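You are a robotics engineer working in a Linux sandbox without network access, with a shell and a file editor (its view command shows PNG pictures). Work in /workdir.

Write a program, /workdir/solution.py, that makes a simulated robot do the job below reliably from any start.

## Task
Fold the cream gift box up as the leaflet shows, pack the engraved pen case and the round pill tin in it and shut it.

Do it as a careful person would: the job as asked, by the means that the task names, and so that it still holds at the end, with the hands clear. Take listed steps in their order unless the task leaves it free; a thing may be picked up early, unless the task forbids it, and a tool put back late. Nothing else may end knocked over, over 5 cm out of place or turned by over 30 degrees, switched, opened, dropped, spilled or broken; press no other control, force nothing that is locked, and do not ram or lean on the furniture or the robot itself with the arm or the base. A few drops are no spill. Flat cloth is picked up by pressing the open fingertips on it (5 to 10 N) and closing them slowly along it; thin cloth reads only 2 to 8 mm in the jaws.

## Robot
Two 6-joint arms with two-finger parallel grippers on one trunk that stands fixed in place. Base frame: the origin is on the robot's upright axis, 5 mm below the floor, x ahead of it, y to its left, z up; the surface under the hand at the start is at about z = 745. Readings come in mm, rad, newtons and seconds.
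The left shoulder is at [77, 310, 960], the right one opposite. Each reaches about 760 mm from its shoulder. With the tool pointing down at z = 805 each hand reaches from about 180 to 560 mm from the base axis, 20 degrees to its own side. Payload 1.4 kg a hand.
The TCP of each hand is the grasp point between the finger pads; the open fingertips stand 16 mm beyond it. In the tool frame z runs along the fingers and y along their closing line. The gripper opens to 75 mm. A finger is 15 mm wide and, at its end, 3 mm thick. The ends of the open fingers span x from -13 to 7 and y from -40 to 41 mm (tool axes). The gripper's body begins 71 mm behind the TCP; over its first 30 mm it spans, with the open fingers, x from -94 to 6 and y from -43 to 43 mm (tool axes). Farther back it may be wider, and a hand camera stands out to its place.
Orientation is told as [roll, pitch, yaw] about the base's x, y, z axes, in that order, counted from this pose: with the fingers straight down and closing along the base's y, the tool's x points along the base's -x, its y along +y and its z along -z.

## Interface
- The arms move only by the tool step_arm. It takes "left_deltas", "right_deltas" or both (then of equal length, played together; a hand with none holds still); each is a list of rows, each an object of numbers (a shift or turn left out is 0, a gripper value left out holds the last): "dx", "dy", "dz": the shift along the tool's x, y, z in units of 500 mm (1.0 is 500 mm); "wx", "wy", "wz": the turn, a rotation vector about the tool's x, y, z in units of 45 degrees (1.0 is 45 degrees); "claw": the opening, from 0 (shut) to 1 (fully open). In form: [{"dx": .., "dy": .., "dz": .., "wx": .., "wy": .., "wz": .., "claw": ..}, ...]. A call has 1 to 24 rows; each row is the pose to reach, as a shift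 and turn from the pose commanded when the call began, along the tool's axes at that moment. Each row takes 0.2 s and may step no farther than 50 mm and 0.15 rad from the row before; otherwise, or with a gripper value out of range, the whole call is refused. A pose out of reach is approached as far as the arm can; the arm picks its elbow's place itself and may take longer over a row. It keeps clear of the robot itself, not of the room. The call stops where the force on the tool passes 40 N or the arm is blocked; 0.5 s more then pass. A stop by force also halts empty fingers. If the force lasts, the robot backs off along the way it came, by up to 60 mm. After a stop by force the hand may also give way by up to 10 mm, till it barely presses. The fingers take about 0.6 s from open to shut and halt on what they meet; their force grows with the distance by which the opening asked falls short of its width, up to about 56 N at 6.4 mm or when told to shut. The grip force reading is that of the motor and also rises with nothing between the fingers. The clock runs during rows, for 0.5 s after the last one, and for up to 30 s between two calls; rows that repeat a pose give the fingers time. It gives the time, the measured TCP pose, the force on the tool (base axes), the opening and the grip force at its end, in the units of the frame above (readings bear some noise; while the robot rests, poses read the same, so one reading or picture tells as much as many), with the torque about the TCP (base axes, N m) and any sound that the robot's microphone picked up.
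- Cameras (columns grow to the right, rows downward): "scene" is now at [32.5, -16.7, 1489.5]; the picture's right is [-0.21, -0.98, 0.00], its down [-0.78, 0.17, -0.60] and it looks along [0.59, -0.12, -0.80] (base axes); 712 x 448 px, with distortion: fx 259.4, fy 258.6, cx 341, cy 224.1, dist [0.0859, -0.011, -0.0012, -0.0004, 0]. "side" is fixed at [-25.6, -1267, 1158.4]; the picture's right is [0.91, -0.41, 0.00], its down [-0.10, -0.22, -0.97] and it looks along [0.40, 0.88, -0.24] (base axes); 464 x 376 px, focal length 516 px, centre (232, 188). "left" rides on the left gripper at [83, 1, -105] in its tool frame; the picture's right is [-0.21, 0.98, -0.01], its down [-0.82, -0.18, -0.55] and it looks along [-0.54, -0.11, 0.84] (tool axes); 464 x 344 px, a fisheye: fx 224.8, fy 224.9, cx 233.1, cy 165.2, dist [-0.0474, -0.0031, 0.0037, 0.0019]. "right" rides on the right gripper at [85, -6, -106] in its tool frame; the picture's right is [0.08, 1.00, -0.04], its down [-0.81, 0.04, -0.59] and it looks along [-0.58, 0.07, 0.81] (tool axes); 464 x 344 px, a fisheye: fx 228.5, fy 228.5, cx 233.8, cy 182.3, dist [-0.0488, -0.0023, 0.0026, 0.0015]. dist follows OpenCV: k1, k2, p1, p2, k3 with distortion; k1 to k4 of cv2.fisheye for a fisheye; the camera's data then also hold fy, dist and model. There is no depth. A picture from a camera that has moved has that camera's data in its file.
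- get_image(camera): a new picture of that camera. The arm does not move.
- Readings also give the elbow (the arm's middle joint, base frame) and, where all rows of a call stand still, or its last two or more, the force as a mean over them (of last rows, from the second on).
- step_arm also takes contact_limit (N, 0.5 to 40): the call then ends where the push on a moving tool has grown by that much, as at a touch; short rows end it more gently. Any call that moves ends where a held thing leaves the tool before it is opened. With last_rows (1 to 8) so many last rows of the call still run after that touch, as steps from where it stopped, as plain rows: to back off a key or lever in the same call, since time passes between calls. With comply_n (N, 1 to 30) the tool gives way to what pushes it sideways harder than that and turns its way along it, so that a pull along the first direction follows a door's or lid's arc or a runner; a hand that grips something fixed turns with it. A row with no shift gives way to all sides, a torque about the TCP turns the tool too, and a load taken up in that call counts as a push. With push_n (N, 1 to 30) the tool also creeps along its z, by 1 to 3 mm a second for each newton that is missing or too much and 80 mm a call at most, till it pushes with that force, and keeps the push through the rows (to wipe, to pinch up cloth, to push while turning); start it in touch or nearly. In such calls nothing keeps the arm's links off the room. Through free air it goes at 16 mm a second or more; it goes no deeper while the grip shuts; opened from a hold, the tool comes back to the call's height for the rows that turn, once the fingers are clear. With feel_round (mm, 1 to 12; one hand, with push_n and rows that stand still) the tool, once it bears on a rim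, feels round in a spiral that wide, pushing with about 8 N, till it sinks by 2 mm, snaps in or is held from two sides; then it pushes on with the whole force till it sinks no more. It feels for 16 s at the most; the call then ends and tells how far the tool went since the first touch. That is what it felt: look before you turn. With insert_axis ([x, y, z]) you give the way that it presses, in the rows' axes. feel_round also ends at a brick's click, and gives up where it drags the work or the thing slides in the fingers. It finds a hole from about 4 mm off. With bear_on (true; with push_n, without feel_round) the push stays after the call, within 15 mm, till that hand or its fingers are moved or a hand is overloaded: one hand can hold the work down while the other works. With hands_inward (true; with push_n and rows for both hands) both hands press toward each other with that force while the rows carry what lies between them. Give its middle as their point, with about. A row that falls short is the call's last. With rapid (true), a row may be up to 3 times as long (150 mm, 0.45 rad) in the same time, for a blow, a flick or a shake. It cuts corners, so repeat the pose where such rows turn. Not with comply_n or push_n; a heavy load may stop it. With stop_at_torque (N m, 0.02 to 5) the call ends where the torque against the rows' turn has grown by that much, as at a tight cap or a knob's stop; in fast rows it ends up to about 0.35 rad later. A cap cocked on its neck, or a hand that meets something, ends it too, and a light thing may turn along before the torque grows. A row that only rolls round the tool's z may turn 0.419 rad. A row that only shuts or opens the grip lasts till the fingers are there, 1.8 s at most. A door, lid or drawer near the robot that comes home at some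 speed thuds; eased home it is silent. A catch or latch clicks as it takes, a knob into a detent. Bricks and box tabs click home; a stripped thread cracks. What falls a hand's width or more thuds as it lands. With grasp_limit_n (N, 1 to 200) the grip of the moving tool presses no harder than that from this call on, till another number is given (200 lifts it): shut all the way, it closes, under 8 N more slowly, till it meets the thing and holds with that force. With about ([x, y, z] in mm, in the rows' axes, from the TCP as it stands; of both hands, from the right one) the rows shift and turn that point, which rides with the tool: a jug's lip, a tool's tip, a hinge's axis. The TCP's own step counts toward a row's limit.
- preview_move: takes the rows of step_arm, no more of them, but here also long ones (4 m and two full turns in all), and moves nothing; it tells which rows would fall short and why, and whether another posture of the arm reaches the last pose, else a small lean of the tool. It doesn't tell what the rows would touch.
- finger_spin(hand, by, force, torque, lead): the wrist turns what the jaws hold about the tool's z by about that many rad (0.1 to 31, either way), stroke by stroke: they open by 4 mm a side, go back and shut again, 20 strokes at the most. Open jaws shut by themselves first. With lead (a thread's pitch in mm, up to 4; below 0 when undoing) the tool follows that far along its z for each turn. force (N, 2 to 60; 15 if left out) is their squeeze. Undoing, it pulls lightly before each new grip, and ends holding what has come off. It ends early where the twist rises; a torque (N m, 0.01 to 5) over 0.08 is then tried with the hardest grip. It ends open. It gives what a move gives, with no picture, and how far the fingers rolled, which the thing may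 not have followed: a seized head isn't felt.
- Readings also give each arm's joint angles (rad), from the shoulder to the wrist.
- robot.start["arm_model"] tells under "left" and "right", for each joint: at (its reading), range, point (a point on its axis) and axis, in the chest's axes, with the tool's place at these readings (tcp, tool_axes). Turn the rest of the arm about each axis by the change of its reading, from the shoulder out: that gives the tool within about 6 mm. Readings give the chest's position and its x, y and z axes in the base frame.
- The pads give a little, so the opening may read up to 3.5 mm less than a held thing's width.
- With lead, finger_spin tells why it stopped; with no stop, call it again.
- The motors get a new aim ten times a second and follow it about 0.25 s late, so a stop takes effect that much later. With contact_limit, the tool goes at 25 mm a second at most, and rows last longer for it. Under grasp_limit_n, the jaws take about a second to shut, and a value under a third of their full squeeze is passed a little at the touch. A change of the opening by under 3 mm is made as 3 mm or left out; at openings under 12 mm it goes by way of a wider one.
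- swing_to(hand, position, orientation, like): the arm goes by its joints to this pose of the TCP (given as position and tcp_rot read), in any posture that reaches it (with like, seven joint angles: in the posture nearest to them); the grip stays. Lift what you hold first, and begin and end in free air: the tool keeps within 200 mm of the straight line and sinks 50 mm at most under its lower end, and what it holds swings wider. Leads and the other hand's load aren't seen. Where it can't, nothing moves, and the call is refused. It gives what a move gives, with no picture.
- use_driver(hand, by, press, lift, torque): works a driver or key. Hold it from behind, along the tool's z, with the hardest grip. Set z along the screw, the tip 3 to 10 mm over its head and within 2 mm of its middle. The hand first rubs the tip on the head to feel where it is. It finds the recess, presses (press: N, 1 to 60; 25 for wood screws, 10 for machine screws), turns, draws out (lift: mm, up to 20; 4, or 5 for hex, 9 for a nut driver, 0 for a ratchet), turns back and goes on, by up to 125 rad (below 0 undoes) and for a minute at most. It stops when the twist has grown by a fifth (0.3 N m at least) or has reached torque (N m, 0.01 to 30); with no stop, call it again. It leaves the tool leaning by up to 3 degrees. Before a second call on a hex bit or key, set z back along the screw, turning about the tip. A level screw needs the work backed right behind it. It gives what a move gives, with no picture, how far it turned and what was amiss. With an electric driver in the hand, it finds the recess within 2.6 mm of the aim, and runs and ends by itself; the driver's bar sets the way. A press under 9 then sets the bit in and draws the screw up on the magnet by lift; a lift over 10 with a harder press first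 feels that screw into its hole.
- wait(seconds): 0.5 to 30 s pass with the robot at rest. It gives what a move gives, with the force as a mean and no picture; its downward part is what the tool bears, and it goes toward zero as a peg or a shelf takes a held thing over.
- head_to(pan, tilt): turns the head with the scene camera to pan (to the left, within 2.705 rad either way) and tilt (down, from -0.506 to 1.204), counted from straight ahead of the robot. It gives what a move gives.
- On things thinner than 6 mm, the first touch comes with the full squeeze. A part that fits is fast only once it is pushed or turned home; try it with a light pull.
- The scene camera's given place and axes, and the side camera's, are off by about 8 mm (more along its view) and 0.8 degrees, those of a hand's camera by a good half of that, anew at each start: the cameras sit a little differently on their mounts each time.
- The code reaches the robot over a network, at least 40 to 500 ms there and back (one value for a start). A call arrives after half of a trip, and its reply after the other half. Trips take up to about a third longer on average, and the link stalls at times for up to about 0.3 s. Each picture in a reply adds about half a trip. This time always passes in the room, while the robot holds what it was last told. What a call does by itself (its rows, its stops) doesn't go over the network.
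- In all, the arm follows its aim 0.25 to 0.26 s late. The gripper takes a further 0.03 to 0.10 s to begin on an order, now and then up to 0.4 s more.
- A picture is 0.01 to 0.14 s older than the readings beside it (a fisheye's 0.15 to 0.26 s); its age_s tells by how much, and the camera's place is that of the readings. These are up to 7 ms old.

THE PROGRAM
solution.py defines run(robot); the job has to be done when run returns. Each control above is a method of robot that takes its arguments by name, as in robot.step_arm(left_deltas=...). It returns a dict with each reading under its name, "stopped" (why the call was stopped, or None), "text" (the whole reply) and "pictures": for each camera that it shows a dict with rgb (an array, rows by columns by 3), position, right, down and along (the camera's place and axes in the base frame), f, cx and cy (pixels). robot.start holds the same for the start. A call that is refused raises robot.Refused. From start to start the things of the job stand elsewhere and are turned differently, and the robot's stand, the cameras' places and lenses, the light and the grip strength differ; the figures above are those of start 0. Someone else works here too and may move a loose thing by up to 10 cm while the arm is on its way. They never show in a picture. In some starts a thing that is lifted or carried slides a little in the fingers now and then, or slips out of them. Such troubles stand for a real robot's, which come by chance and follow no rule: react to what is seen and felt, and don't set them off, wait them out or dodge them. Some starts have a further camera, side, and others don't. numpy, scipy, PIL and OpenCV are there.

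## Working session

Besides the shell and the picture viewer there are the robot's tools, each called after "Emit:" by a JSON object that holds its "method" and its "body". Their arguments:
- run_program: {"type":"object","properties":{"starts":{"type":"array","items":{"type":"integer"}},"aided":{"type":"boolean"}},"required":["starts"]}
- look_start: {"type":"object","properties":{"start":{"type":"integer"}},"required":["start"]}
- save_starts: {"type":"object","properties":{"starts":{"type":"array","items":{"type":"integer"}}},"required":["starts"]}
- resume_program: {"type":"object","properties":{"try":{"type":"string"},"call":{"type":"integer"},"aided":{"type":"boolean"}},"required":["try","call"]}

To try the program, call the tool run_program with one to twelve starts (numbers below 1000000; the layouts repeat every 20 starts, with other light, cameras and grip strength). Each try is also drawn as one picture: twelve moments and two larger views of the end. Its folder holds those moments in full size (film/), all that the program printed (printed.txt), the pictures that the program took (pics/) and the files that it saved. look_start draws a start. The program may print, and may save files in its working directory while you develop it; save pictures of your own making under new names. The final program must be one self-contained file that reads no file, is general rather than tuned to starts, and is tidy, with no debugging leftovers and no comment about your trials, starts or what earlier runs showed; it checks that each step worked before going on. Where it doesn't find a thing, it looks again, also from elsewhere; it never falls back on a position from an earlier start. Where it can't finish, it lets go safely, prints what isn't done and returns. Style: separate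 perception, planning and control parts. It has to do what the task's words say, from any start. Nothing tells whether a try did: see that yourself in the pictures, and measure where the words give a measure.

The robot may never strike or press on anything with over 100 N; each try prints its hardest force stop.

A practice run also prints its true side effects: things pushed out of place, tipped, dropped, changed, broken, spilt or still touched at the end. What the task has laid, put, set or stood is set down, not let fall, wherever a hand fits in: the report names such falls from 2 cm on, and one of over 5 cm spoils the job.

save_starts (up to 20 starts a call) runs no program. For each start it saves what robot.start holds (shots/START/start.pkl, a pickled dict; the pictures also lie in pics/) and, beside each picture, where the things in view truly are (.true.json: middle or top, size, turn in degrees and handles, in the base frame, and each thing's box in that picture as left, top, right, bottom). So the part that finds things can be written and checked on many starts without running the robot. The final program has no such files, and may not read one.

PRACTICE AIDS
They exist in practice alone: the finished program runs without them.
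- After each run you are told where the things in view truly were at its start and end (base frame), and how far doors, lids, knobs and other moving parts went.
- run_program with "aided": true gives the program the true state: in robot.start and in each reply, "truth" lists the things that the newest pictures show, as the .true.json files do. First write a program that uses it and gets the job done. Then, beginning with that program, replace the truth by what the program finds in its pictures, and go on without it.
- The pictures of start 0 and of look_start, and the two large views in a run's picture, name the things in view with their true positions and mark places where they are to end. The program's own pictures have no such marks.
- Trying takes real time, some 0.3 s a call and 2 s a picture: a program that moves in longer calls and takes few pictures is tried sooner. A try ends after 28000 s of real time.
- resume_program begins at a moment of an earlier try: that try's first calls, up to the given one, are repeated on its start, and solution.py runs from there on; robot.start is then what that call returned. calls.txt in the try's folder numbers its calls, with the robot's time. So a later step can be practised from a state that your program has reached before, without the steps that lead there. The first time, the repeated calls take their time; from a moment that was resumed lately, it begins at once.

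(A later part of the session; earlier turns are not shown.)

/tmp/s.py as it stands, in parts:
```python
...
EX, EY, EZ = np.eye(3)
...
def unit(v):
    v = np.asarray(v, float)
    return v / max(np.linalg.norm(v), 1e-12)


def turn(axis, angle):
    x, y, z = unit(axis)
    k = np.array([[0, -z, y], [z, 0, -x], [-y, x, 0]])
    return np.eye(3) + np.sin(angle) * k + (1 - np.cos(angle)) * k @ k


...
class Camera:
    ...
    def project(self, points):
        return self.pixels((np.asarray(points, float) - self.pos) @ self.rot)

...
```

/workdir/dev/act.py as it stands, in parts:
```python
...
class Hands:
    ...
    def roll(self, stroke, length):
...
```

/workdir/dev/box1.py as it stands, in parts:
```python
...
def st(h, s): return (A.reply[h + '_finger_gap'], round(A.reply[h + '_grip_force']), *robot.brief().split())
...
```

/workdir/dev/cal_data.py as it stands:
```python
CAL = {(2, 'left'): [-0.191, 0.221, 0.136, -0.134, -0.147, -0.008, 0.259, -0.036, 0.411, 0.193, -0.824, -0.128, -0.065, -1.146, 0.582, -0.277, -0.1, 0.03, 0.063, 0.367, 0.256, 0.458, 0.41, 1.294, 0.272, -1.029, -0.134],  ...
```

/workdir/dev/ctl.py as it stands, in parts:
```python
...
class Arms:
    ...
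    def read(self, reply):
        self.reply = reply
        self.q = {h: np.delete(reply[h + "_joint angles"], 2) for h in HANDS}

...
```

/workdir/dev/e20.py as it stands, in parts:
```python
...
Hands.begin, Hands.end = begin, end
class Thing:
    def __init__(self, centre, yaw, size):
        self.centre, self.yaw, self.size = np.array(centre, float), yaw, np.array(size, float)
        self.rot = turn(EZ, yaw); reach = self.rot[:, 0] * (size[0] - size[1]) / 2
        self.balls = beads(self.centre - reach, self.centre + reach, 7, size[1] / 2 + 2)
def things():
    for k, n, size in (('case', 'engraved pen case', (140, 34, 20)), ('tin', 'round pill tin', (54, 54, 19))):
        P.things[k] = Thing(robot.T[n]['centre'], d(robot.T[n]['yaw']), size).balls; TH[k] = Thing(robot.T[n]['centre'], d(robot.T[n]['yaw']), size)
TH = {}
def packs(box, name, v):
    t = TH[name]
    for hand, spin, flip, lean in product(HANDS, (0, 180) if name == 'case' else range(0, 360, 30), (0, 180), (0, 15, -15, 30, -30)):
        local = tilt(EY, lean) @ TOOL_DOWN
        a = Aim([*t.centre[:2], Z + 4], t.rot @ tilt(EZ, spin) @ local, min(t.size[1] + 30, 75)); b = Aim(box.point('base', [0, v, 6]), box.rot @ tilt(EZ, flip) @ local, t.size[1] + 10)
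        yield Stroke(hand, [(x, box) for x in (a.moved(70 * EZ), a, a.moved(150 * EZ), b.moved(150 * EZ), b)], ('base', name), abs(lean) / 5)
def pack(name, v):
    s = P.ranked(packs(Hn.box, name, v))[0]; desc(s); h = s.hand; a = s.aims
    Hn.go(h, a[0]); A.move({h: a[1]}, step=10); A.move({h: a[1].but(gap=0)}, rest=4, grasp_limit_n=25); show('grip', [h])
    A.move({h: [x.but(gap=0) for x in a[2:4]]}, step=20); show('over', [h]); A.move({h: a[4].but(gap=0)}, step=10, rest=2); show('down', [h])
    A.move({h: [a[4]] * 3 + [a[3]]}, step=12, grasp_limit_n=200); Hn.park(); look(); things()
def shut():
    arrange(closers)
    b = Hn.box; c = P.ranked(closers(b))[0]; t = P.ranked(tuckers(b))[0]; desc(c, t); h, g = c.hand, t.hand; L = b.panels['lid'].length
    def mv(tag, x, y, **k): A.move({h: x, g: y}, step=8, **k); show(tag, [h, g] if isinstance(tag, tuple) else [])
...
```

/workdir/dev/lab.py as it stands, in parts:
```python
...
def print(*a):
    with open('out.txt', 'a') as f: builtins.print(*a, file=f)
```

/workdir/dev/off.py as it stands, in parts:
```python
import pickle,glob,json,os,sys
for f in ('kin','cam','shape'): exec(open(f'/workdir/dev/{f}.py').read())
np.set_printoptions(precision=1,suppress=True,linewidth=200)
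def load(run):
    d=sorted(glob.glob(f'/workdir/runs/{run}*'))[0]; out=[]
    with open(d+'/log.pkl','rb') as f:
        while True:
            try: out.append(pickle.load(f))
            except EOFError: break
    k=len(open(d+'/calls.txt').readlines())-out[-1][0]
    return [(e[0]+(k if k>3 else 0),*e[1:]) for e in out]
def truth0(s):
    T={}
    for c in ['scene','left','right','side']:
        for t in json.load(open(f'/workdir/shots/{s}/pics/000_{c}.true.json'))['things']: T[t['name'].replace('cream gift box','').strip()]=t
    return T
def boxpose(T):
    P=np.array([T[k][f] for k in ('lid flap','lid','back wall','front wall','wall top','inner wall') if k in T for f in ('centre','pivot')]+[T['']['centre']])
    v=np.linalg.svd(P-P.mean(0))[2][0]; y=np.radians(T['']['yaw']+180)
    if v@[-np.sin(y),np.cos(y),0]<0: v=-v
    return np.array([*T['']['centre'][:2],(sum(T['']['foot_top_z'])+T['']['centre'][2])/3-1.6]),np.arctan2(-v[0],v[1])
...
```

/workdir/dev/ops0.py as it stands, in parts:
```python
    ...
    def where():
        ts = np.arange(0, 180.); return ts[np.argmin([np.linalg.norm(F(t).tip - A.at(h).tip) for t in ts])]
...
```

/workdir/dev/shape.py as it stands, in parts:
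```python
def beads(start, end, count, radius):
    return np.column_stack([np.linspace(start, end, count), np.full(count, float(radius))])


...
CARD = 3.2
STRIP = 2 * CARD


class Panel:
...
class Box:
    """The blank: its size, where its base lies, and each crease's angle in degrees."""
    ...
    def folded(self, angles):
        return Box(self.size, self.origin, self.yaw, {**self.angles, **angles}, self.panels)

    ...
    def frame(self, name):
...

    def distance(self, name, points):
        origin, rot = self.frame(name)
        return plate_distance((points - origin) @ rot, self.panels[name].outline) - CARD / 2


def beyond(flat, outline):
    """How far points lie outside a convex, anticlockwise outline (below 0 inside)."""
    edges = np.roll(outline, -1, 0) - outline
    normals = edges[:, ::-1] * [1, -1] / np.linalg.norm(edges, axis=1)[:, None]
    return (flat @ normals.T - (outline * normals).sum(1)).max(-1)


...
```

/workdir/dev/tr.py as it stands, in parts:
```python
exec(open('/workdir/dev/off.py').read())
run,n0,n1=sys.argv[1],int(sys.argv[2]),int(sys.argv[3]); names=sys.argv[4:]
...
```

View /tmp/a.png

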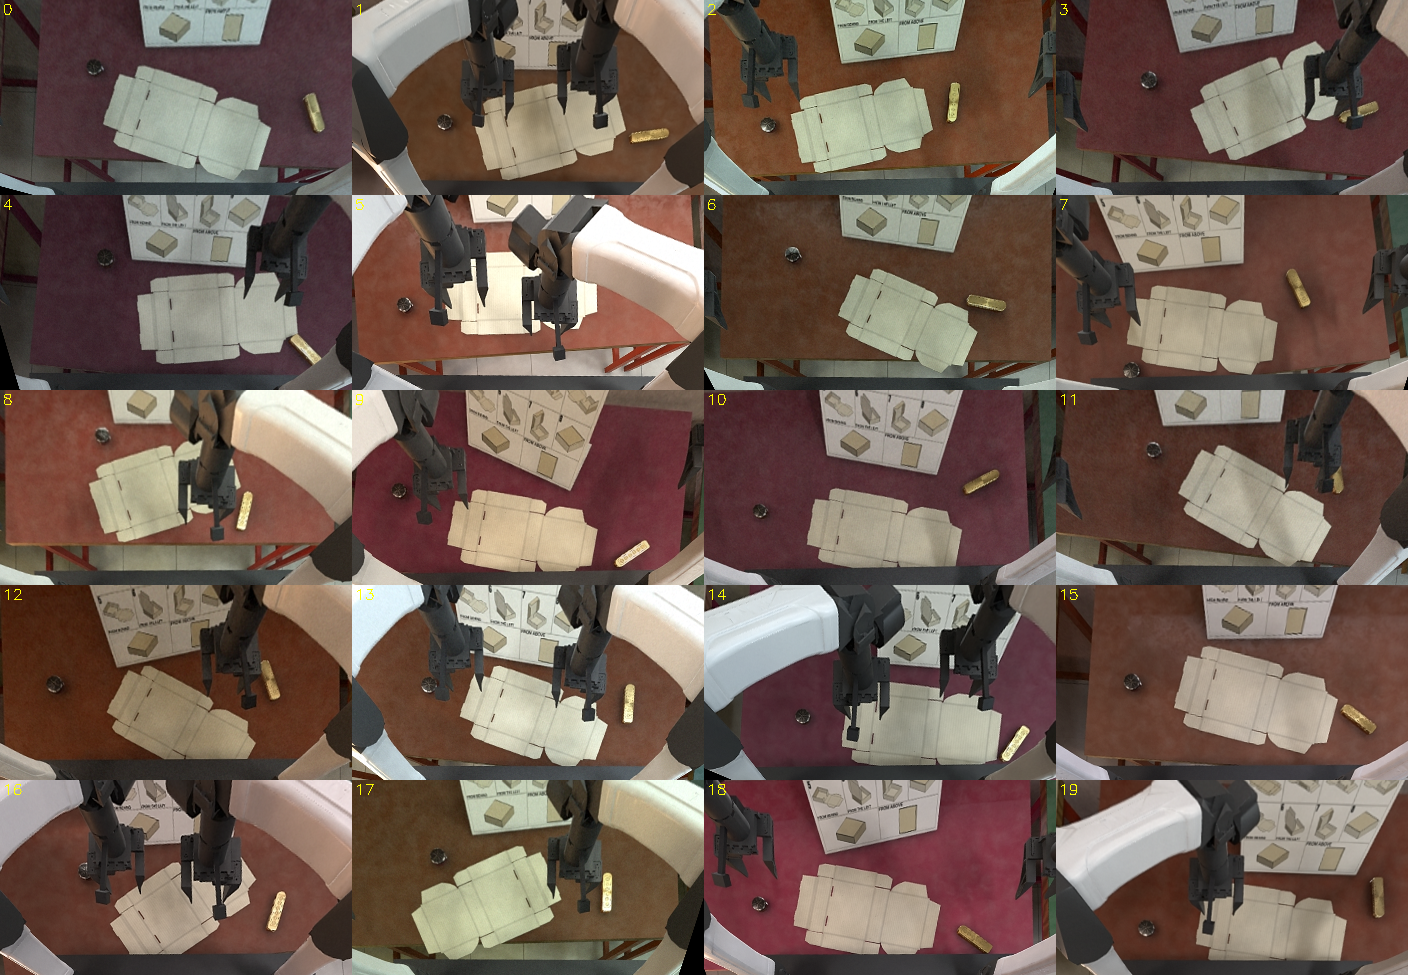

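```bash
cd /workdir; cat > dev/see.py <<'E'


def sample(image, pixels):
    at = np.asarray(pixels, np.float32).reshape(len(pixels), -1, 2)
    values = cv2.remap(image, at, None, cv2.INTER_LINEAR)
    return values.reshape(pixels.shape[:-1] + image.shape[2:])


def grid(*axes):
    return np.stack(np.meshgrid(*axes, indexing="ij"), -1).astype(float)


def split(values):
    """The level that best parts some values into two groups."""
    values = np.sort(values)
    low = np.arange(1, len(values))
    sums = np.cumsum(values - values.mean())[:-1]
    return values[np.argmax(sums ** 2 / (low * (len(values) - low)))]


class Picture(Camera):
    """A picture whose pixels are sorted into the pale card and the warmer, darker table top."""

    def __init__(self, pic, height):
        super().__init__(pic)
        self.rgb = self.rgb.astype(np.float32)
        self.smooth = cv2.GaussianBlur(self.rgb, (0, 0), 0.8)
        work = grid(np.arange(230, 560, 8), np.arange(-450, 450, 8), [height]).reshape(-1, 3)
        colours = sample(self.smooth, self.project(work))
        colours = np.vstack([colours[colours.sum(1) > 45], [[90, 50, 40], [200, 200, 180]]])
        redness = colours[:, 0] / (colours.sum(1) + 20)
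        warm = redness > split(redness)
        self.table, rest = np.median(colours[warm], 0), colours[~warm]
        self.card = np.median(rest[rest.sum(1) > 0.7 * np.percentile(rest.sum(1), 92)], 0)
        weights = np.array([-self.table[1:].sum() / self.table[0], 1, 1])
        weights = (weights / max(self.card @ weights, 20)).astype(np.float32)
        self.pale = self.rgb @ weights
        self.light = self.rgb.sum(-1) / np.float32(self.card.sum())
        lit = self.smooth.sum(-1) / np.float32(self.card.sum())
        self.vote = np.clip((self.smooth @ weights / np.maximum(lit, 0.1) - 0.55) * 4, -1, np.clip(lit * 6 - 1.5, 0, 1))


class Rim:
    """Points spread along the edges of all panels."""

    def __init__(self, box, spacing=6.0):
        self.blend, self.outward, cuts = {}, {}, []
        flat = box.folded(dict.fromkeys(box.angles, 0.0))
        for name, panel in box.panels.items():
            corners, rows, outward = np.eye(len(panel.outline)), [], []
            for i, edge in enumerate(np.roll(panel.outline, -1, 0) - panel.outline):
                count = int(np.linalg.norm(edge) / spacing)
                for share in (np.arange(count) + 0.5) / max(count, 1):
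                    row = corners[i] * (1 - share) + corners[(i + 1) % len(corners)] * share
                    x, y = row @ panel.outline
                    if not (name == "inner" and x > panel.length - 1 and TABS[0] < abs(y) / box.size[0] < TABS[1]):
                        rows.append(row)
                        outward.append(unit([edge[1], -edge[0], 0]))
            self.blend[name], self.outward[name] = np.array(rows), np.array(outward)
        points, outward, _ = self.on(flat)
        self.cut = np.min([flat.distance(name, points + outward) for name in box.panels], 0) > 0.5 - CARD / 2

    def points(self, box):
        return np.vstack([blend @ box.corners(name) for name, blend in self.blend.items()])

    def on(self, box):
        axes = {name: box.frame(name)[1] for name in self.blend}
        return (self.points(box), np.vstack([out @ axes[name].T for name, out in self.outward.items()]),
                np.vstack([np.tile(axes[name][:, 2], (len(out), 1)) for name, out in self.outward.items()]))

    def seen(self, box, camera):
        """Which points lie on the box's outline, and which on a cut edge in front of other card."""
        points, outward, normal = self.on(box)
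        distance = np.linalg.norm(points - camera.pos, axis=1)[:, None]
        view = (points - camera.pos) / distance
        face, edge = (view * normal).sum(1)[:, None], (view * outward).sum(1)[:, None]
        across = (outward * face - normal * edge) * np.sign(face) / np.maximum(np.hypot(face, edge), 1e-6)
        shift = normal * np.sign(face) * np.where(edge < 0, CARD / 2, -CARD / 2)
        reach = across * 3 * distance / camera.focal[0]
        probes = [points + shift + across * 0.6, points + shift + reach, points - reach, points + outward * 0.3]
        close, outer, inner, own = box.hit(camera.pos, np.array(probes))
        outline = np.isinf(close) & np.isinf(outer) & np.isfinite(inner)
        ridge = self.cut & (edge[:, 0] < -0.4) & (own > 0.999) & np.isfinite(outer) & np.isfinite(inner)
        shift *= np.where(self.cut[:, None] & (edge < 0), CUT_SHOWS, 1.0) * outline[:, None]
        return outline, ridge, shift, np.cross(normal, outward), across


CUT_SHOWS = 0.5


class Edges:
    """Where a picture shows the box's edges, looked for within some pixels of where they are expected."""

    def __init__(self, rim, box, picture, reach):
        outline, ridge, shift, along, across = rim.seen(box, picture)
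        points = rim.points(box) + shift
        pixels = picture.project(points)
        tangent = picture.project(points + along) - pixels
        normal = tangent[:, ::-1] * [1, -1] / np.maximum(np.linalg.norm(tangent, axis=1), 1e-9)[:, None]
        normal *= np.sign(((picture.project(points + across) - pixels) * normal).sum(1))[:, None]
        steps = np.arange(-reach - 3, reach + 3.1, 0.5)
        probes = (pixels[:, None, None] + normal[:, None, None] * steps[:, None, None]
                  + tangent[:, None, None] * np.linspace(-2.5, 2.5, 3)[:, None])
        pale, light, vote = (sample(image, probes).mean(2) for image in (picture.pale, picture.light, picture.vote))
        drop = pale[:, 4:-8] - pale[:, 8:-4]
        dip = ((light[:, 2:-10] + light[:, 10:-2]) / 2 - light[:, 6:-6]) / np.maximum(light.mean(1)[:, None], 0.1)
        on_table = (vote[:, 1:-11] > -0.2) & (vote[:, 12:] < -0.3)
        on_card = np.minimum(light[:, 2:-10], light[:, 10:-2]) > 1.04 * light[:, 6:-6]
        strength = np.where(outline[:, None], drop, dip)
        rated = strength * np.where(outline[:, None], on_table, on_card & ridge[:, None])
        best, rows = np.clip(rated.argmax(1), 1, rated.shape[1] - 2), np.arange(len(points))
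        before, peak, after = (strength[rows, best + k] for k in (-1, 0, 1))
        offset = steps[6 + best] + 0.25 * np.clip((after - before) / np.maximum(2 * peak - before - after, 1e-6), -2, 2)
        framed = (probes.min((1, 2)) > 0).all(1) & (probes.max((1, 2)) < np.array(picture.pale.shape[::-1]) - 1).all(1)
        self.found = (rated[rows, best] > 0.1) & framed
        self.share = (self.found & outline).sum() / max((framed & outline).sum(), 1)
        self.pixels, self.normal = (pixels + normal * offset[:, None])[self.found], normal[self.found]
        self.shift, self.outline, self.picture = shift[self.found], outline[self.found], picture

    def misses(self, points, bloom):
        pixels = self.picture.project(points[self.found] + self.shift)
        return ((pixels - self.pixels) * self.normal).sum(1) + bloom * self.outline


def fit(misses, start, noise, rounds=4):
    """Robust least squares for unknowns that are scaled to be about 0 plus or minus 1."""
    x, unit_steps = np.array(start, float), np.eye(len(start))
    for _ in range(rounds):
        now = misses(x) / noise
        slopes = np.column_stack([(misses(x + step * 1e-3) / noise - now) / 1e-3 for step in unit_steps])
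        change = np.zeros(len(x))
        for _ in range(6):
            weighted = slopes.T / (1 + 3 * (now + slopes @ change) ** 2)
            change = -np.linalg.solve(weighted @ slopes + unit_steps, weighted @ now + x)
        x += change
    return x


class TopView:
    """A picture redrawn on the table's plane, as seen from above."""

    STEP, CORNER, SHAPE = 2.0, np.array([100.0, -760.0]), (400, 760)

    def __init__(self, picture, height):
        self.picture, self.height = picture, height
        self.points = grid(*(c + self.STEP * np.arange(n) for c, n in zip(self.CORNER, self.SHAPE)), [height])[:, :, 0]
        pixels = picture.project(self.points)
        self.rgb, self.vote = sample(picture.smooth, pixels), sample(picture.vote, pixels)

    def cells(self, points):
        eye = self.picture.pos
        ground = eye + (points - eye) * ((self.height - eye[2]) / (points[:, 2] - eye[2]))[:, None]
        return ((ground[:, :2] - self.CORNER) / self.STEP)[:, ::-1]

    def drawn(self, solids):
        """What some convex solids, each given by its corners, cover."""
        mask = np.zeros(self.SHAPE, np.uint8)
        for corners in solids:
            cv2.fillConvexPoly(mask, cv2.convexHull(np.round(self.cells(corners) * 16).astype(np.int32)), 1, shift=4)
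        return mask

    def hull(self, mask):
        cells = cv2.convexHull(np.argwhere(mask).astype(np.int32))
        return cv2.approxPolyDP(cells, 1.5, True)[:, 0] * self.STEP + self.CORNER

    def search(self, votes, solids, ring, coarse=1):
        """The shift at which some solids cover the most votes, with the fewest in a ring round them."""
        mask = self.drawn(solids)
        pattern = 2.0 * mask - cv2.dilate(mask, disc(ring / self.STEP))
        x, y, w, h = cv2.boundingRect((pattern != 0).astype(np.uint8))
        if min(w, h) < 4:
            return -np.inf, np.zeros(3)
        pattern = pattern[y:y + h:coarse, x:x + w:coarse].astype(np.float32)
        scores = cv2.matchTemplate(np.pad(votes, 30)[::coarse, ::coarse].astype(np.float32), pattern, cv2.TM_CCORR)
        cell = np.array(np.unravel_index(scores.argmax(), scores.shape)) * coarse - 30 - (y, x)
        return scores.max() / np.abs(pattern).sum(), np.r_[cell * self.STEP, 0]


def disc(radius):
    return cv2.getStructuringElement(cv2.MORPH_ELLIPSE, (2 * int(radius) + 1,) * 2)


def largest(mask, radius):
    """The largest patch of a mask, without its parts that are thinner than a disc."""
    count, labels, stats, _ = cv2.connectedComponentsWithStats(cv2.morphologyEx(mask.astype(np.uint8), cv2.MORPH_OPEN, disc(radius)))
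    return labels == (1 + stats[1:, cv2.CC_STAT_AREA].argmax() if count > 1 else -1)


def search_box(view, box, turns):
    """The best place for a box of a known shape, and how well it fits there (1 at most)."""
    tries = [box.placed(box.origin, box.yaw + np.radians(angle)) for angle in turns]
    (score, shift), box = max(((view.search(view.vote, b.slabs(), 20, 2), b) for b in tries), key=lambda t: t[0][0])
    return box.placed(box.origin + shift, box.yaw), score


def search_folds(view, table, rim, box, loose):
    """Tries each crease at all its angles; loose tells by how many degrees each may be off."""
    picture, expected = view.picture, box.angles
    votes = view.vote * table.bare
    closed = cv2.morphologyEx(picture.light, cv2.MORPH_CLOSE, disc(2))
    lines = cv2.GaussianBlur(np.minimum(1 - picture.light / np.maximum(closed, 0.1), 0.3), (0, 0), 0.8)

    def score(shape):
        ridge = rim.seen(shape, picture)[1]
        dark = sample(lines, picture.project(rim.points(shape)))[ridge] - 0.06
        doubt = sum(min(((shape.angles[name] - expected[name]) / loose[name]) ** 2, 6) for name in loose)
        return votes[view.drawn(shape.slabs()) > 0].sum() + 60 * dark.sum() - 12 * doubt

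    for name in sorted(loose, key=loose.get, reverse=True):
        angles = np.r_[box.angles[name], np.arange(0, 115, 4 if loose[name] > 5 else 8)]
        box = max((box.folded({name: angle}) for angle in angles), key=score)
    return box


def fit_box(picture, rim, box, loose, bloom):
    """Brings the box's edges onto the picture's. Also tells what share of its outline was found."""
    spread = np.r_[15, 15, 0.08, list(loose.values())]

    def shape(x):
        x = x * spread
        angles = {name: max(box.angles[name] + change, -3) for name, change in zip(loose, x[3:])}
        return box.placed(box.origin + [x[0], x[1], 0], box.yaw + x[2]).folded(angles)

    x = np.zeros(len(spread))
    for reach in (4, 3, 2, 1.5):
        edges = Edges(rim, shape(x), picture, reach)
        x = fit(lambda x: edges.misses(rim.points(shape(x)), bloom), x, reach / 2, 2)
    return shape(x), edges.share


class Table:
    """The table top's outline, the part of the picture that shows it, and the leaflet that stands on it."""

    def __init__(self, view, box):
        blank = cv2.dilate(view.drawn(box.slabs()), disc(5)) > 0
        top = largest(((view.vote < 0) | blank) & (view.rgb.sum(-1) > 0.3 * view.picture.table.sum()), 14)
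        self.outline = view.hull(top & ~blank)
        within = beyond(view.points[..., :2], self.outline) < -6
        board = largest(within & (view.vote > 0.3) & ~blank, 12)
        self.bare = within & (cv2.dilate(board.astype(np.uint8), disc(8)) == 0)
        self.leaflet = self.stand(view, board) if board.sum() * view.STEP ** 2 > 9000 else None

    @staticmethod
    def stand(view, board):
        """A plate that rises from the leaflet's lower edge."""
        hull = view.hull(board)
        sides = np.roll(hull, -1, 0) - hull
        along = unit([*sides[sides[:, 1].argmin()], 0])
        back = np.cross(EZ, along)
        points = view.points[board]
        foot = points[points @ back < (points @ back).min() + 30]
        ends = (foot @ along).min() - 10, (foot @ along).max() + 10
        up = unit(EZ + 0.3 * back)
        origin = back * ((points @ back).min() - 4) + EZ * view.height
        return origin, np.column_stack([along, up, np.cross(along, up)]), np.array([[ends[0], -20], [ends[1], -20], [ends[1], 330], [ends[0], 330]])


def search_thing(view, where, thing):
    """The best place for a thing among what differs from the ground round it, and how well it fits there."""
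    ground = cv2.medianBlur(np.clip(view.rgb, 0, 255).astype(np.uint8), 81).astype(np.float32) + 1
    shade = np.clip((view.rgb * ground).sum(-1) / (ground ** 2).sum(-1), 0.55, 1.15)[..., None]
    odd = np.linalg.norm(view.rgb - shade * ground, axis=-1) / np.linalg.norm(shade * ground, axis=-1)
    golden = (view.rgb[..., 1] > 1.15 * ground[..., 1]) & (view.rgb[..., 2] / view.picture.card[2] < 0.9 * view.rgb[..., 1] / view.picture.card[1])
    votes = np.where(where, np.clip(odd / 0.09 - 1.6, -1, 1), -0.3)
    votes = np.where((golden == thing.round) & (votes > 0), votes * (-0.3 if thing.round else 0.6), votes)
    tries = [thing.placed(thing.centre, yaw) for yaw in np.arange(0, np.pi, np.pi if thing.round else np.pi / 60)]
    (score, shift), thing = max(((view.search(votes, [t.corners()], 10), t) for t in tries), key=lambda t: t[0][0])
    thing = thing.placed(thing.centre + shift, thing.yaw)
    score, shift = view.search(votes, [thing.corners()], 10)
    return thing.placed(thing.centre + shift, thing.yaw), score
E
python3 - <<'E'
s=open('/workdir/dev/shape.py').read()
s=s.replace("STRIP = 2 * CARD\n","STRIP = 2 * CARD\nTABS = (0.15, 0.41)\n")
s=s.replace('''    def distance(self, name, points):''','''    def slabs(self):
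        return [np.vstack([self.corners(name) + self.frame(name)[1][:, 2] * side for side in (CARD / 2, -CARD / 2)])
                for name in self.panels]

    def hit(self, eye, points):
        """At what share of the way from the eye to each point the card is first met."""
        nearest = np.full(points.shape[:-1], np.inf)
        for name, panel in self.panels.items():
            origin, rot = self.frame(name)
            start, ways = (eye - origin) @ rot, (points - eye) @ rot + 1e-9
            shares = (np.array([CARD / 2, -CARD / 2]) - start[2]) / ways[..., 2:]
            inside = beyond(start[:2] + shares[..., None] * ways[..., None, :2], panel.outline) < 0
            nearest = np.minimum(nearest, np.where(inside & (shares > 0), shares, np.inf).min(-1))
        return nearest

    def distance(self, name, points):''')
s=s.replace('''def beyond(flat''','''class Thing:
    """A flat thing with rounded ends: its length, width and height, and the middle of its underside."""

    def __init__(self, size, centre=(400, 0, 745), yaw=0.0):
        self.size, self.centre, self.yaw = np.array(size, float), np.array(centre, float), yaw
        self.rot, self.round = turn(EZ, yaw), size[0] == size[1]
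        self.reach = self.rot[:, 0] * (size[0] - size[1]) / 2
        middle = self.centre + EZ * (size[2] - size[1] / 2)
        self.balls = beads(middle - self.reach, middle + self.reach, 1 if self.round else 7, size[1] / 2 + 3)

    def placed(self, centre, yaw):
        return Thing(self.size, centre, yaw)

    def corners(self):
        angles = np.arange(20) * np.pi / 10
        ring = np.column_stack([np.cos(angles), np.sin(angles), 0 * angles]) * (self.size[1] / 2 - 1)
        return np.vstack([self.centre + ring + end * self.reach + EZ * self.size[2] * level for end in (1, -1) for level in (0.35, 0.85)])


THINGS = {"pen case": Thing((140, 34, 20)), "pill tin": Thing((54, 54, 19))}


def beyond(flat''')
open('/workdir/dev/shape.py','w').write(s)
s=open('/workdir/dev/off.py').read()
open('/workdir/dev/off.py','w').write(s.replace("('kin','cam','shape')","('kin','cam','shape','see')"))
E
cat > /tmp/t.py <<'E'
exec(open('/workdir/dev/off.py').read())
import time
ims=[]
for s in range(20):
    t0=time.time(); st=pickle.load(open(f'/workdir/shots/{s}/start.pkl','rb')); p=Picture(st['pictures']['scene'],742); v=TopView(p,742); T=truth0(s); o,y=boxpose(T)
    b,sc=search_box(v,Box((196,175,51),(450,0,742),0),range(0,360,5)); tb=Table(v,b); out=[]
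    im=np.ascontiguousarray(v.rgb[...,::-1].astype(np.uint8)); cv2.drawContours(im,cv2.findContours(v.drawn(b.slabs()),1,1)[0],-1,(255,0,0),2); cv2.drawContours(im,cv2.findContours(tb.bare.astype(np.uint8),1,1)[0],-1,(0,255,0),2)
    if tb.leaflet: O,R,ol=tb.leaflet; cv2.polylines(im,[v.cells(O+np.c_[ol[:2,0],[0,0],[0,0]]@R.T).astype(np.int32)],0,(0,0,255),3)
    for n,k in (('pen case','engraved pen case'),('pill tin','round pill tin')):
        t,q=search_thing(v,tb.bare&(cv2.dilate(v.drawn(b.slabs()),disc(6))==0),THINGS[n]); out+=[round(q,2),round(np.linalg.norm(t.centre[:2]-T[k]['centre'][:2])) if k in T else '?',T[k]['size'] if k in T and n=='pen case' else '']
    print(s,round(sc,2),(b.origin-o)[:2].round(),round((np.degrees(b.yaw-y)+180)%360-180),*out)
    ims.append(cv2.resize(im[::-1,::-1],None,fx=.42,fy=.42,interpolation=cv2.INTER_AREA))
print(time.time()-t0); cv2.imwrite('/tmp/a.png',np.vstack([np.hstack(ims[i:i+4]) for i in range(0,20,4)]))
E
python3 /tmp/t.py
```

```text
0 0.78 [ 3. 17.] 3 0.73 9 [140.0, 34.0, 20.0] 0.48 10 
1 0.8 [-19.  -7.] 0 0.9 16 [140.0, 34.0, 20.0] 0.55 19 
2 0.79 [-1. 28.] -2 0.84 25 [140.0, 34.0, 20.0] 0.82 24 
3 0.75 [-8. 18.] 2 0.6 6 [140.0, 34.0, 20.0] 0.71 7 
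4 0.78 [-7. 17.] 0 0.51 1109 [140.0, 34.0, 20.0] 0.49 17 
5 0.72 [  39. -689.] 153 0.21 305 [140.0, 34.0, 20.0] 0.37 805 
6 0.75 [ -94. -134.] 173 0.87 16 [140.0, 34.0, 20.0] 0.83 19 
7 0.85 [-2. 16.] -1 0.72 11 [140.0, 34.0, 20.0] 0.7 206 
8 0.73 [ 241. -513.] -57 0.54 999 [140.0, 34.0, 20.0] 0.74 15 
9 0.8 [-24.  -8.] 1 0.62 11 [140.0, 34.0, 20.0] 0.77 162 
10 0.8 [-8. -2.] 1 0.83 17 [140.0, 34.0, 20.0] 0.52 13 
11 0.87 [ 19. -15.] -2 0.49 27 [140.0, 34.0, 20.0] 0.67 29 
12 0.79 [14. -7.] -2 0.73 20 [140.0, 34.0, 20.0] 0.76 20 
13 0.8 [-7.  2.] -1 0.83 8 [140.0, 34.0, 20.0] 0.62 63 
14 0.74 [  0. -26.] 2 0.47 19 [140.0, 34.0, 20.0] 0.42 516 
15 0.82 [ -8. -26.] 0 0.62 2 [140.0, 34.0, 20.0] 0.5 264 
16 0.72 [20. -1.] 1 0.86 25 [140.0, 34.0, 20.0] 0.65 88 
17 0.85 [ -2. -14.] 1 0.68 11 [140.0, 34.0, 20.0] 0.63 580 
18 0.85 [20. -8.] 1 0.79 18 [140.0, 34.0, 20.0] 0.8 19 
19 0.77 [ 7. -6.] -1 0.67 20 [140.0, 34.0, 20.0] 0.8 8 
0.7741696834564209
```

View /tmp/a.png

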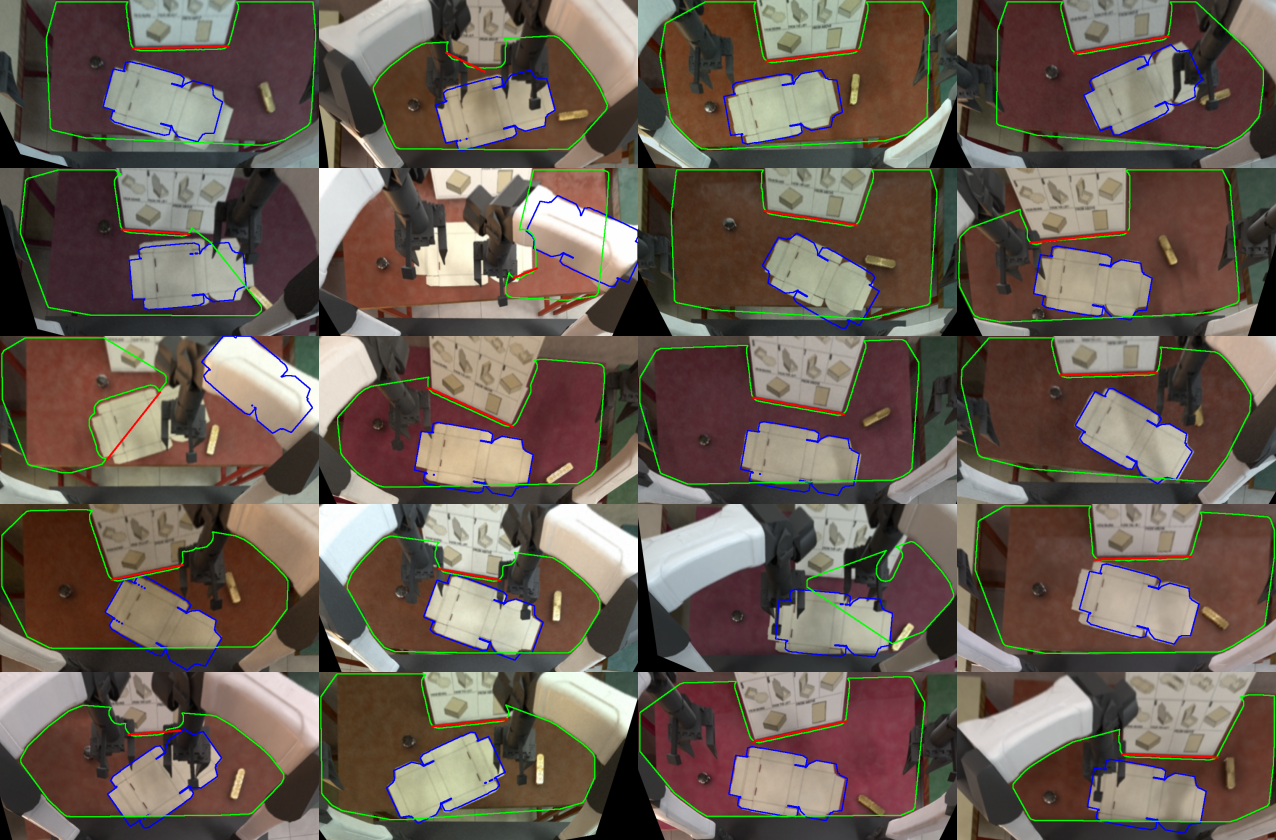

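```bash
cd /workdir; wc -l dev/*.py; cat dev/mk; cat dev/kin.py dev/cam.py
```

```text
   131 dev/act.py
    28 dev/box0.py
    51 dev/box1.py
    21 dev/cal0.py
     1 dev/cal_data.py
    44 dev/cam.py
   136 dev/ctl.py
    47 dev/ctl0.py
    36 dev/dry.py
    28 dev/e1.py
    17 dev/e10.py
     7 dev/e11.py
    19 dev/e12.py
    20 dev/e13.py
    56 dev/e14.py
    41 dev/e15.py
   137 dev/e16.py
    30 dev/e17.py
    40 dev/e18.py
    73 dev/e19.py
    31 dev/e2.py
   149 dev/e20.py
    17 dev/e3.py
    41 dev/e4.py
    26 dev/e5.py
    28 dev/e6.py
    26 dev/e7.py
    25 dev/e8.py
    11 dev/e9.py
    18 dev/err0.py
    27 dev/err1.py
     4 dev/fake.py
    38 dev/fit0.py
    30 dev/fr0.py
    18 dev/geo0.py
   113 dev/kin.py
    24 dev/lab.py
    19 dev/mont.py
    39 dev/off.py
    52 dev/ops0.py
   260 dev/plan.py
    12 dev/rl.py
   270 dev/see.py
   177 dev/shape.py
    11 dev/tr.py
    11 dev/trace.py
  2440 total
cd /workdir; cat dev/kin.py dev/cam.py dev/shape.py dev/ctl.py dev/plan.py dev/act.py dev/lab.py dev/cal_data.py dev/box1.py dev/$1.py > solution.py
if [ -n "$2" ]; then python3 - $2 $3 >> solution.py <<'P'
exec(open('/workdir/dev/off.py').read())
L=load(sys.argv[1]); n=int(sys.argv[2]); T={}
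for e in L:
    if e[0]>n: break
    last=e
    for t in e[3].get('truth') or []: T[t['name']]=t
print('RESUME =',repr(pickle.dumps(last[4]))); print('RESUME_T =',repr(list(T.values()))); print('RESUME_N =',n)
P
fi
import numpy as np
from scipy.spatial.transform import Rotation as Rot

HANDS = ("left", "right")
EX, EY, EZ = np.eye(3)
TOOL_DOWN = np.diag([-1.0, 1.0, -1.0])
TOOL_AT_ZERO = np.array([[0, 0, 1], [0, 1, 0], [-1, 0, 0]], float)
JOINT_RANGE = np.array([[-2.583, 3.019], [-1.536, 2.059], [0.035, 3.054],
                        [-1.536, 1.536], [0.035, 3.107], [-2.059, 2.059]])


def unit(v):
    v = np.asarray(v, float)
    return v / max(np.linalg.norm(v), 1e-12)


def turn(axis, angle):
    x, y, z = unit(axis)
    k = np.array([[0, -z, y], [z, 0, -x], [-y, x, 0]])
    return np.eye(3) + np.sin(angle) * k + (1 - np.cos(angle)) * k @ k


def rotvec(rot):
    return Rot.from_matrix(rot).as_rotvec()


def from_rotvec(v):
    return turn(v, np.linalg.norm(v))


def from_rpy(rpy):
    return Rot.from_euler("xyz", rpy).as_matrix() @ TOOL_DOWN


def to_rpy(rot):
    return Rot.from_matrix(rot @ TOOL_DOWN).as_euler("xyz")


def chain(hand, q):
    """The joints' points and axes, and the tool's pose."""
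    s = 1.0 if hand == "right" else -1.0
    base = np.array([60.0, -300.0 * s, 960.0])
    pan = turn(EZ, s * q[0])
    shoulder = base + pan @ [20, 0, 0]
    elbow = shoulder + pan @ turn(EY, q[1]) @ [0, 0, 264]
    cuff = elbow + pan @ turn(EY, q[1] + q[2] - np.pi / 2) @ [245, 0, 60]
    pitched = pan @ turn(EY, q[1] + q[2] + q[3] - np.pi / 2)
    wrist = cuff + pitched @ [74, 0, 0]
    rot = pitched @ turn(EZ, -s * (q[4] - np.pi / 2)) @ turn(EX, s * q[5]) @ TOOL_AT_ZERO
    points = np.array([base, shoulder, elbow, cuff, wrist, wrist])
    axes = np.array([s * EZ, pan[:, 1], pan[:, 1], pan[:, 1], -s * pitched[:, 2], s * rot[:, 2]])
    return points, axes, wrist + rot @ [44, 0, 166.3], rot


def forward(hand, q):
    return chain(hand, q)[2:]


def levers(hand, q, point):
    """How far a point of the tool (tool axes) moves for a radian of each joint."""
    points, axes, pos, rot = chain(hand, q)
    return np.cross(axes, pos + rot @ point - points)


def inverse(hand, pos, rot):
    """Joint angles for a tool pose, and by how many mm the arm could stretch farther."""
    s = 1.0 if hand == "right" else -1.0
    wrist = pos - rot @ [44, 0, 166.3] - [60.0, -300.0 * s, 960.0]
    pan = np.arctan2(wrist[1], wrist[0])
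    m = turn(EZ, -pan) @ rot @ TOOL_AT_ZERO.T
    pitch = np.arctan2(-m[2, 0], m[0, 0])
    yaw = np.arcsin(np.clip(m[1, 0], -1, 1))
    roll = np.arctan2(-m[1, 2], m[1, 1])
    out = np.hypot(wrist[0], wrist[1]) - 20 - 74 * np.cos(pitch)
    up = wrist[2] + 74 * np.sin(pitch)
    span, upper, fore = np.hypot(out, up), 264.0, np.hypot(245, 60)
    lean = np.arccos(np.clip((span ** 2 + upper ** 2 - fore ** 2) / (2 * span * upper), -1, 1))
    bend = np.arccos(np.clip((span ** 2 - upper ** 2 - fore ** 2) / (2 * upper * fore), -1, 1))
    q2 = np.arctan2(out, up) - lean
    q3 = bend + np.arctan2(60, 245)
    q = np.array([s * pan, q2, q3, pitch - q2 - q3 + np.pi / 2, np.pi / 2 - s * yaw, s * roll])
    return q, upper + fore - span


class ArmModel:
    """Where the tool and its camera truly are, for given motor readings."""

    SPREAD = np.r_[[0.04] * 6, [6.0] * 3, [0.02] * 3, [0.012] * 3, [0.002] * 6, [2.5] * 3, [0.007] * 3]
    USUAL = np.r_[np.zeros(12), 0.005, 0.012, 0.01, 0.004, 0, 0, 0, 0.0007, 0.001, np.zeros(6)]
    MIDDLE = np.array([380.0, 0.0, 780.0])

    def __init__(self, hand):
        self.hand = hand
        self.set(np.zeros(len(self.SPREAD)))

    def set(self, scores):
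        self.scores = np.array(scores, float)
        x = self.USUAL + self.scores * self.SPREAD
        self.offset, self.shift, self.tilt = x[:6], x[6:9], from_rotvec(x[9:12])
        self.sag, self.play = np.r_[0, x[12:15], 0, 0], x[15:21]
        self.camera_shift, self.camera_tilt = x[21:24], from_rotvec(x[24:27])

    def weight(self, q):
        return -levers(self.hand, q, [-40, 0, -110])[:, 2] / 400

    def pose(self, q, drive=0.0, weight=None):
        weight = self.weight(q) if weight is None else weight
        pos, rot = forward(self.hand, q + self.offset + self.sag * weight - self.play * drive)
        return self.MIDDLE + self.shift + self.tilt @ (pos - self.MIDDLE), self.tilt @ rot

    def joints(self, pos, rot):
        q, spare = inverse(self.hand, self.MIDDLE + self.tilt.T @ (pos - self.MIDDLE - self.shift), self.tilt.T @ rot)
        return q - self.offset - self.sag * self.weight(q), spare
import cv2


class Camera:
    """A picture with its lens and its place: rot has the columns right, down, along."""

    def __init__(self, pic):
        self.rgb = np.asarray(pic["rgb"])
        self.pos = np.array(pic["position"], float)
        u, _, vt = np.linalg.svd(np.column_stack([pic["right"], pic["down"], pic["along"]]))
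        self.rot = u @ vt
        self.focal = np.array([pic["f"], pic.get("fy", pic["f"])], float)
        self.centre = np.array([pic["cx"], pic["cy"]], float) - 0.5
        self.dist = np.zeros(5) if pic.get("dist") is None else np.array(pic["dist"], float)
        self.fisheye = pic.get("model") == "fisheye"

    def pixels(self, local):
        k = self.dist
        if self.fisheye:
            r = np.maximum(np.hypot(local[..., 0], local[..., 1]), 1e-9)
            a = np.minimum(np.arctan2(r, local[..., 2]), 1.6)
            a2 = a * a
            bent = a * (1 + a2 * (k[0] + a2 * (k[1] + a2 * (k[2] + a2 * k[3]))))
            flat = local[..., :2] * (bent / r)[..., None]
        else:
            depth = np.maximum(local[..., 2], np.hypot(local[..., 0], local[..., 1]) / 2.2 + 1e-9)
            x, y = local[..., 0] / depth, local[..., 1] / depth
            r2 = x * x + y * y
            g = 1 + r2 * (k[0] + r2 * (k[1] + r2 * k[4]))
            flat = np.stack([x * g + 2 * k[2] * x * y + k[3] * (r2 + 2 * x * x),
                             y * g + k[2] * (r2 + 2 * y * y) + 2 * k[3] * x * y], -1)
        return flat * self.focal + self.centre

    def project(self, points):
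        return self.pixels((np.asarray(points, float) - self.pos) @ self.rot)

    def rays(self, pixels):
        flat = ((np.asarray(pixels, float).reshape(-1, 1, 2) - self.centre) / self.focal)
        if self.fisheye:
            flat = cv2.fisheye.undistortPoints(flat, np.eye(3), self.dist[:4])
        else:
            flat = cv2.undistortPoints(flat, np.eye(3), self.dist)
        local = np.column_stack([flat.reshape(-1, 2), np.ones(len(flat))])
        return (local / np.linalg.norm(local, axis=1)[:, None]) @ self.rot.T
```

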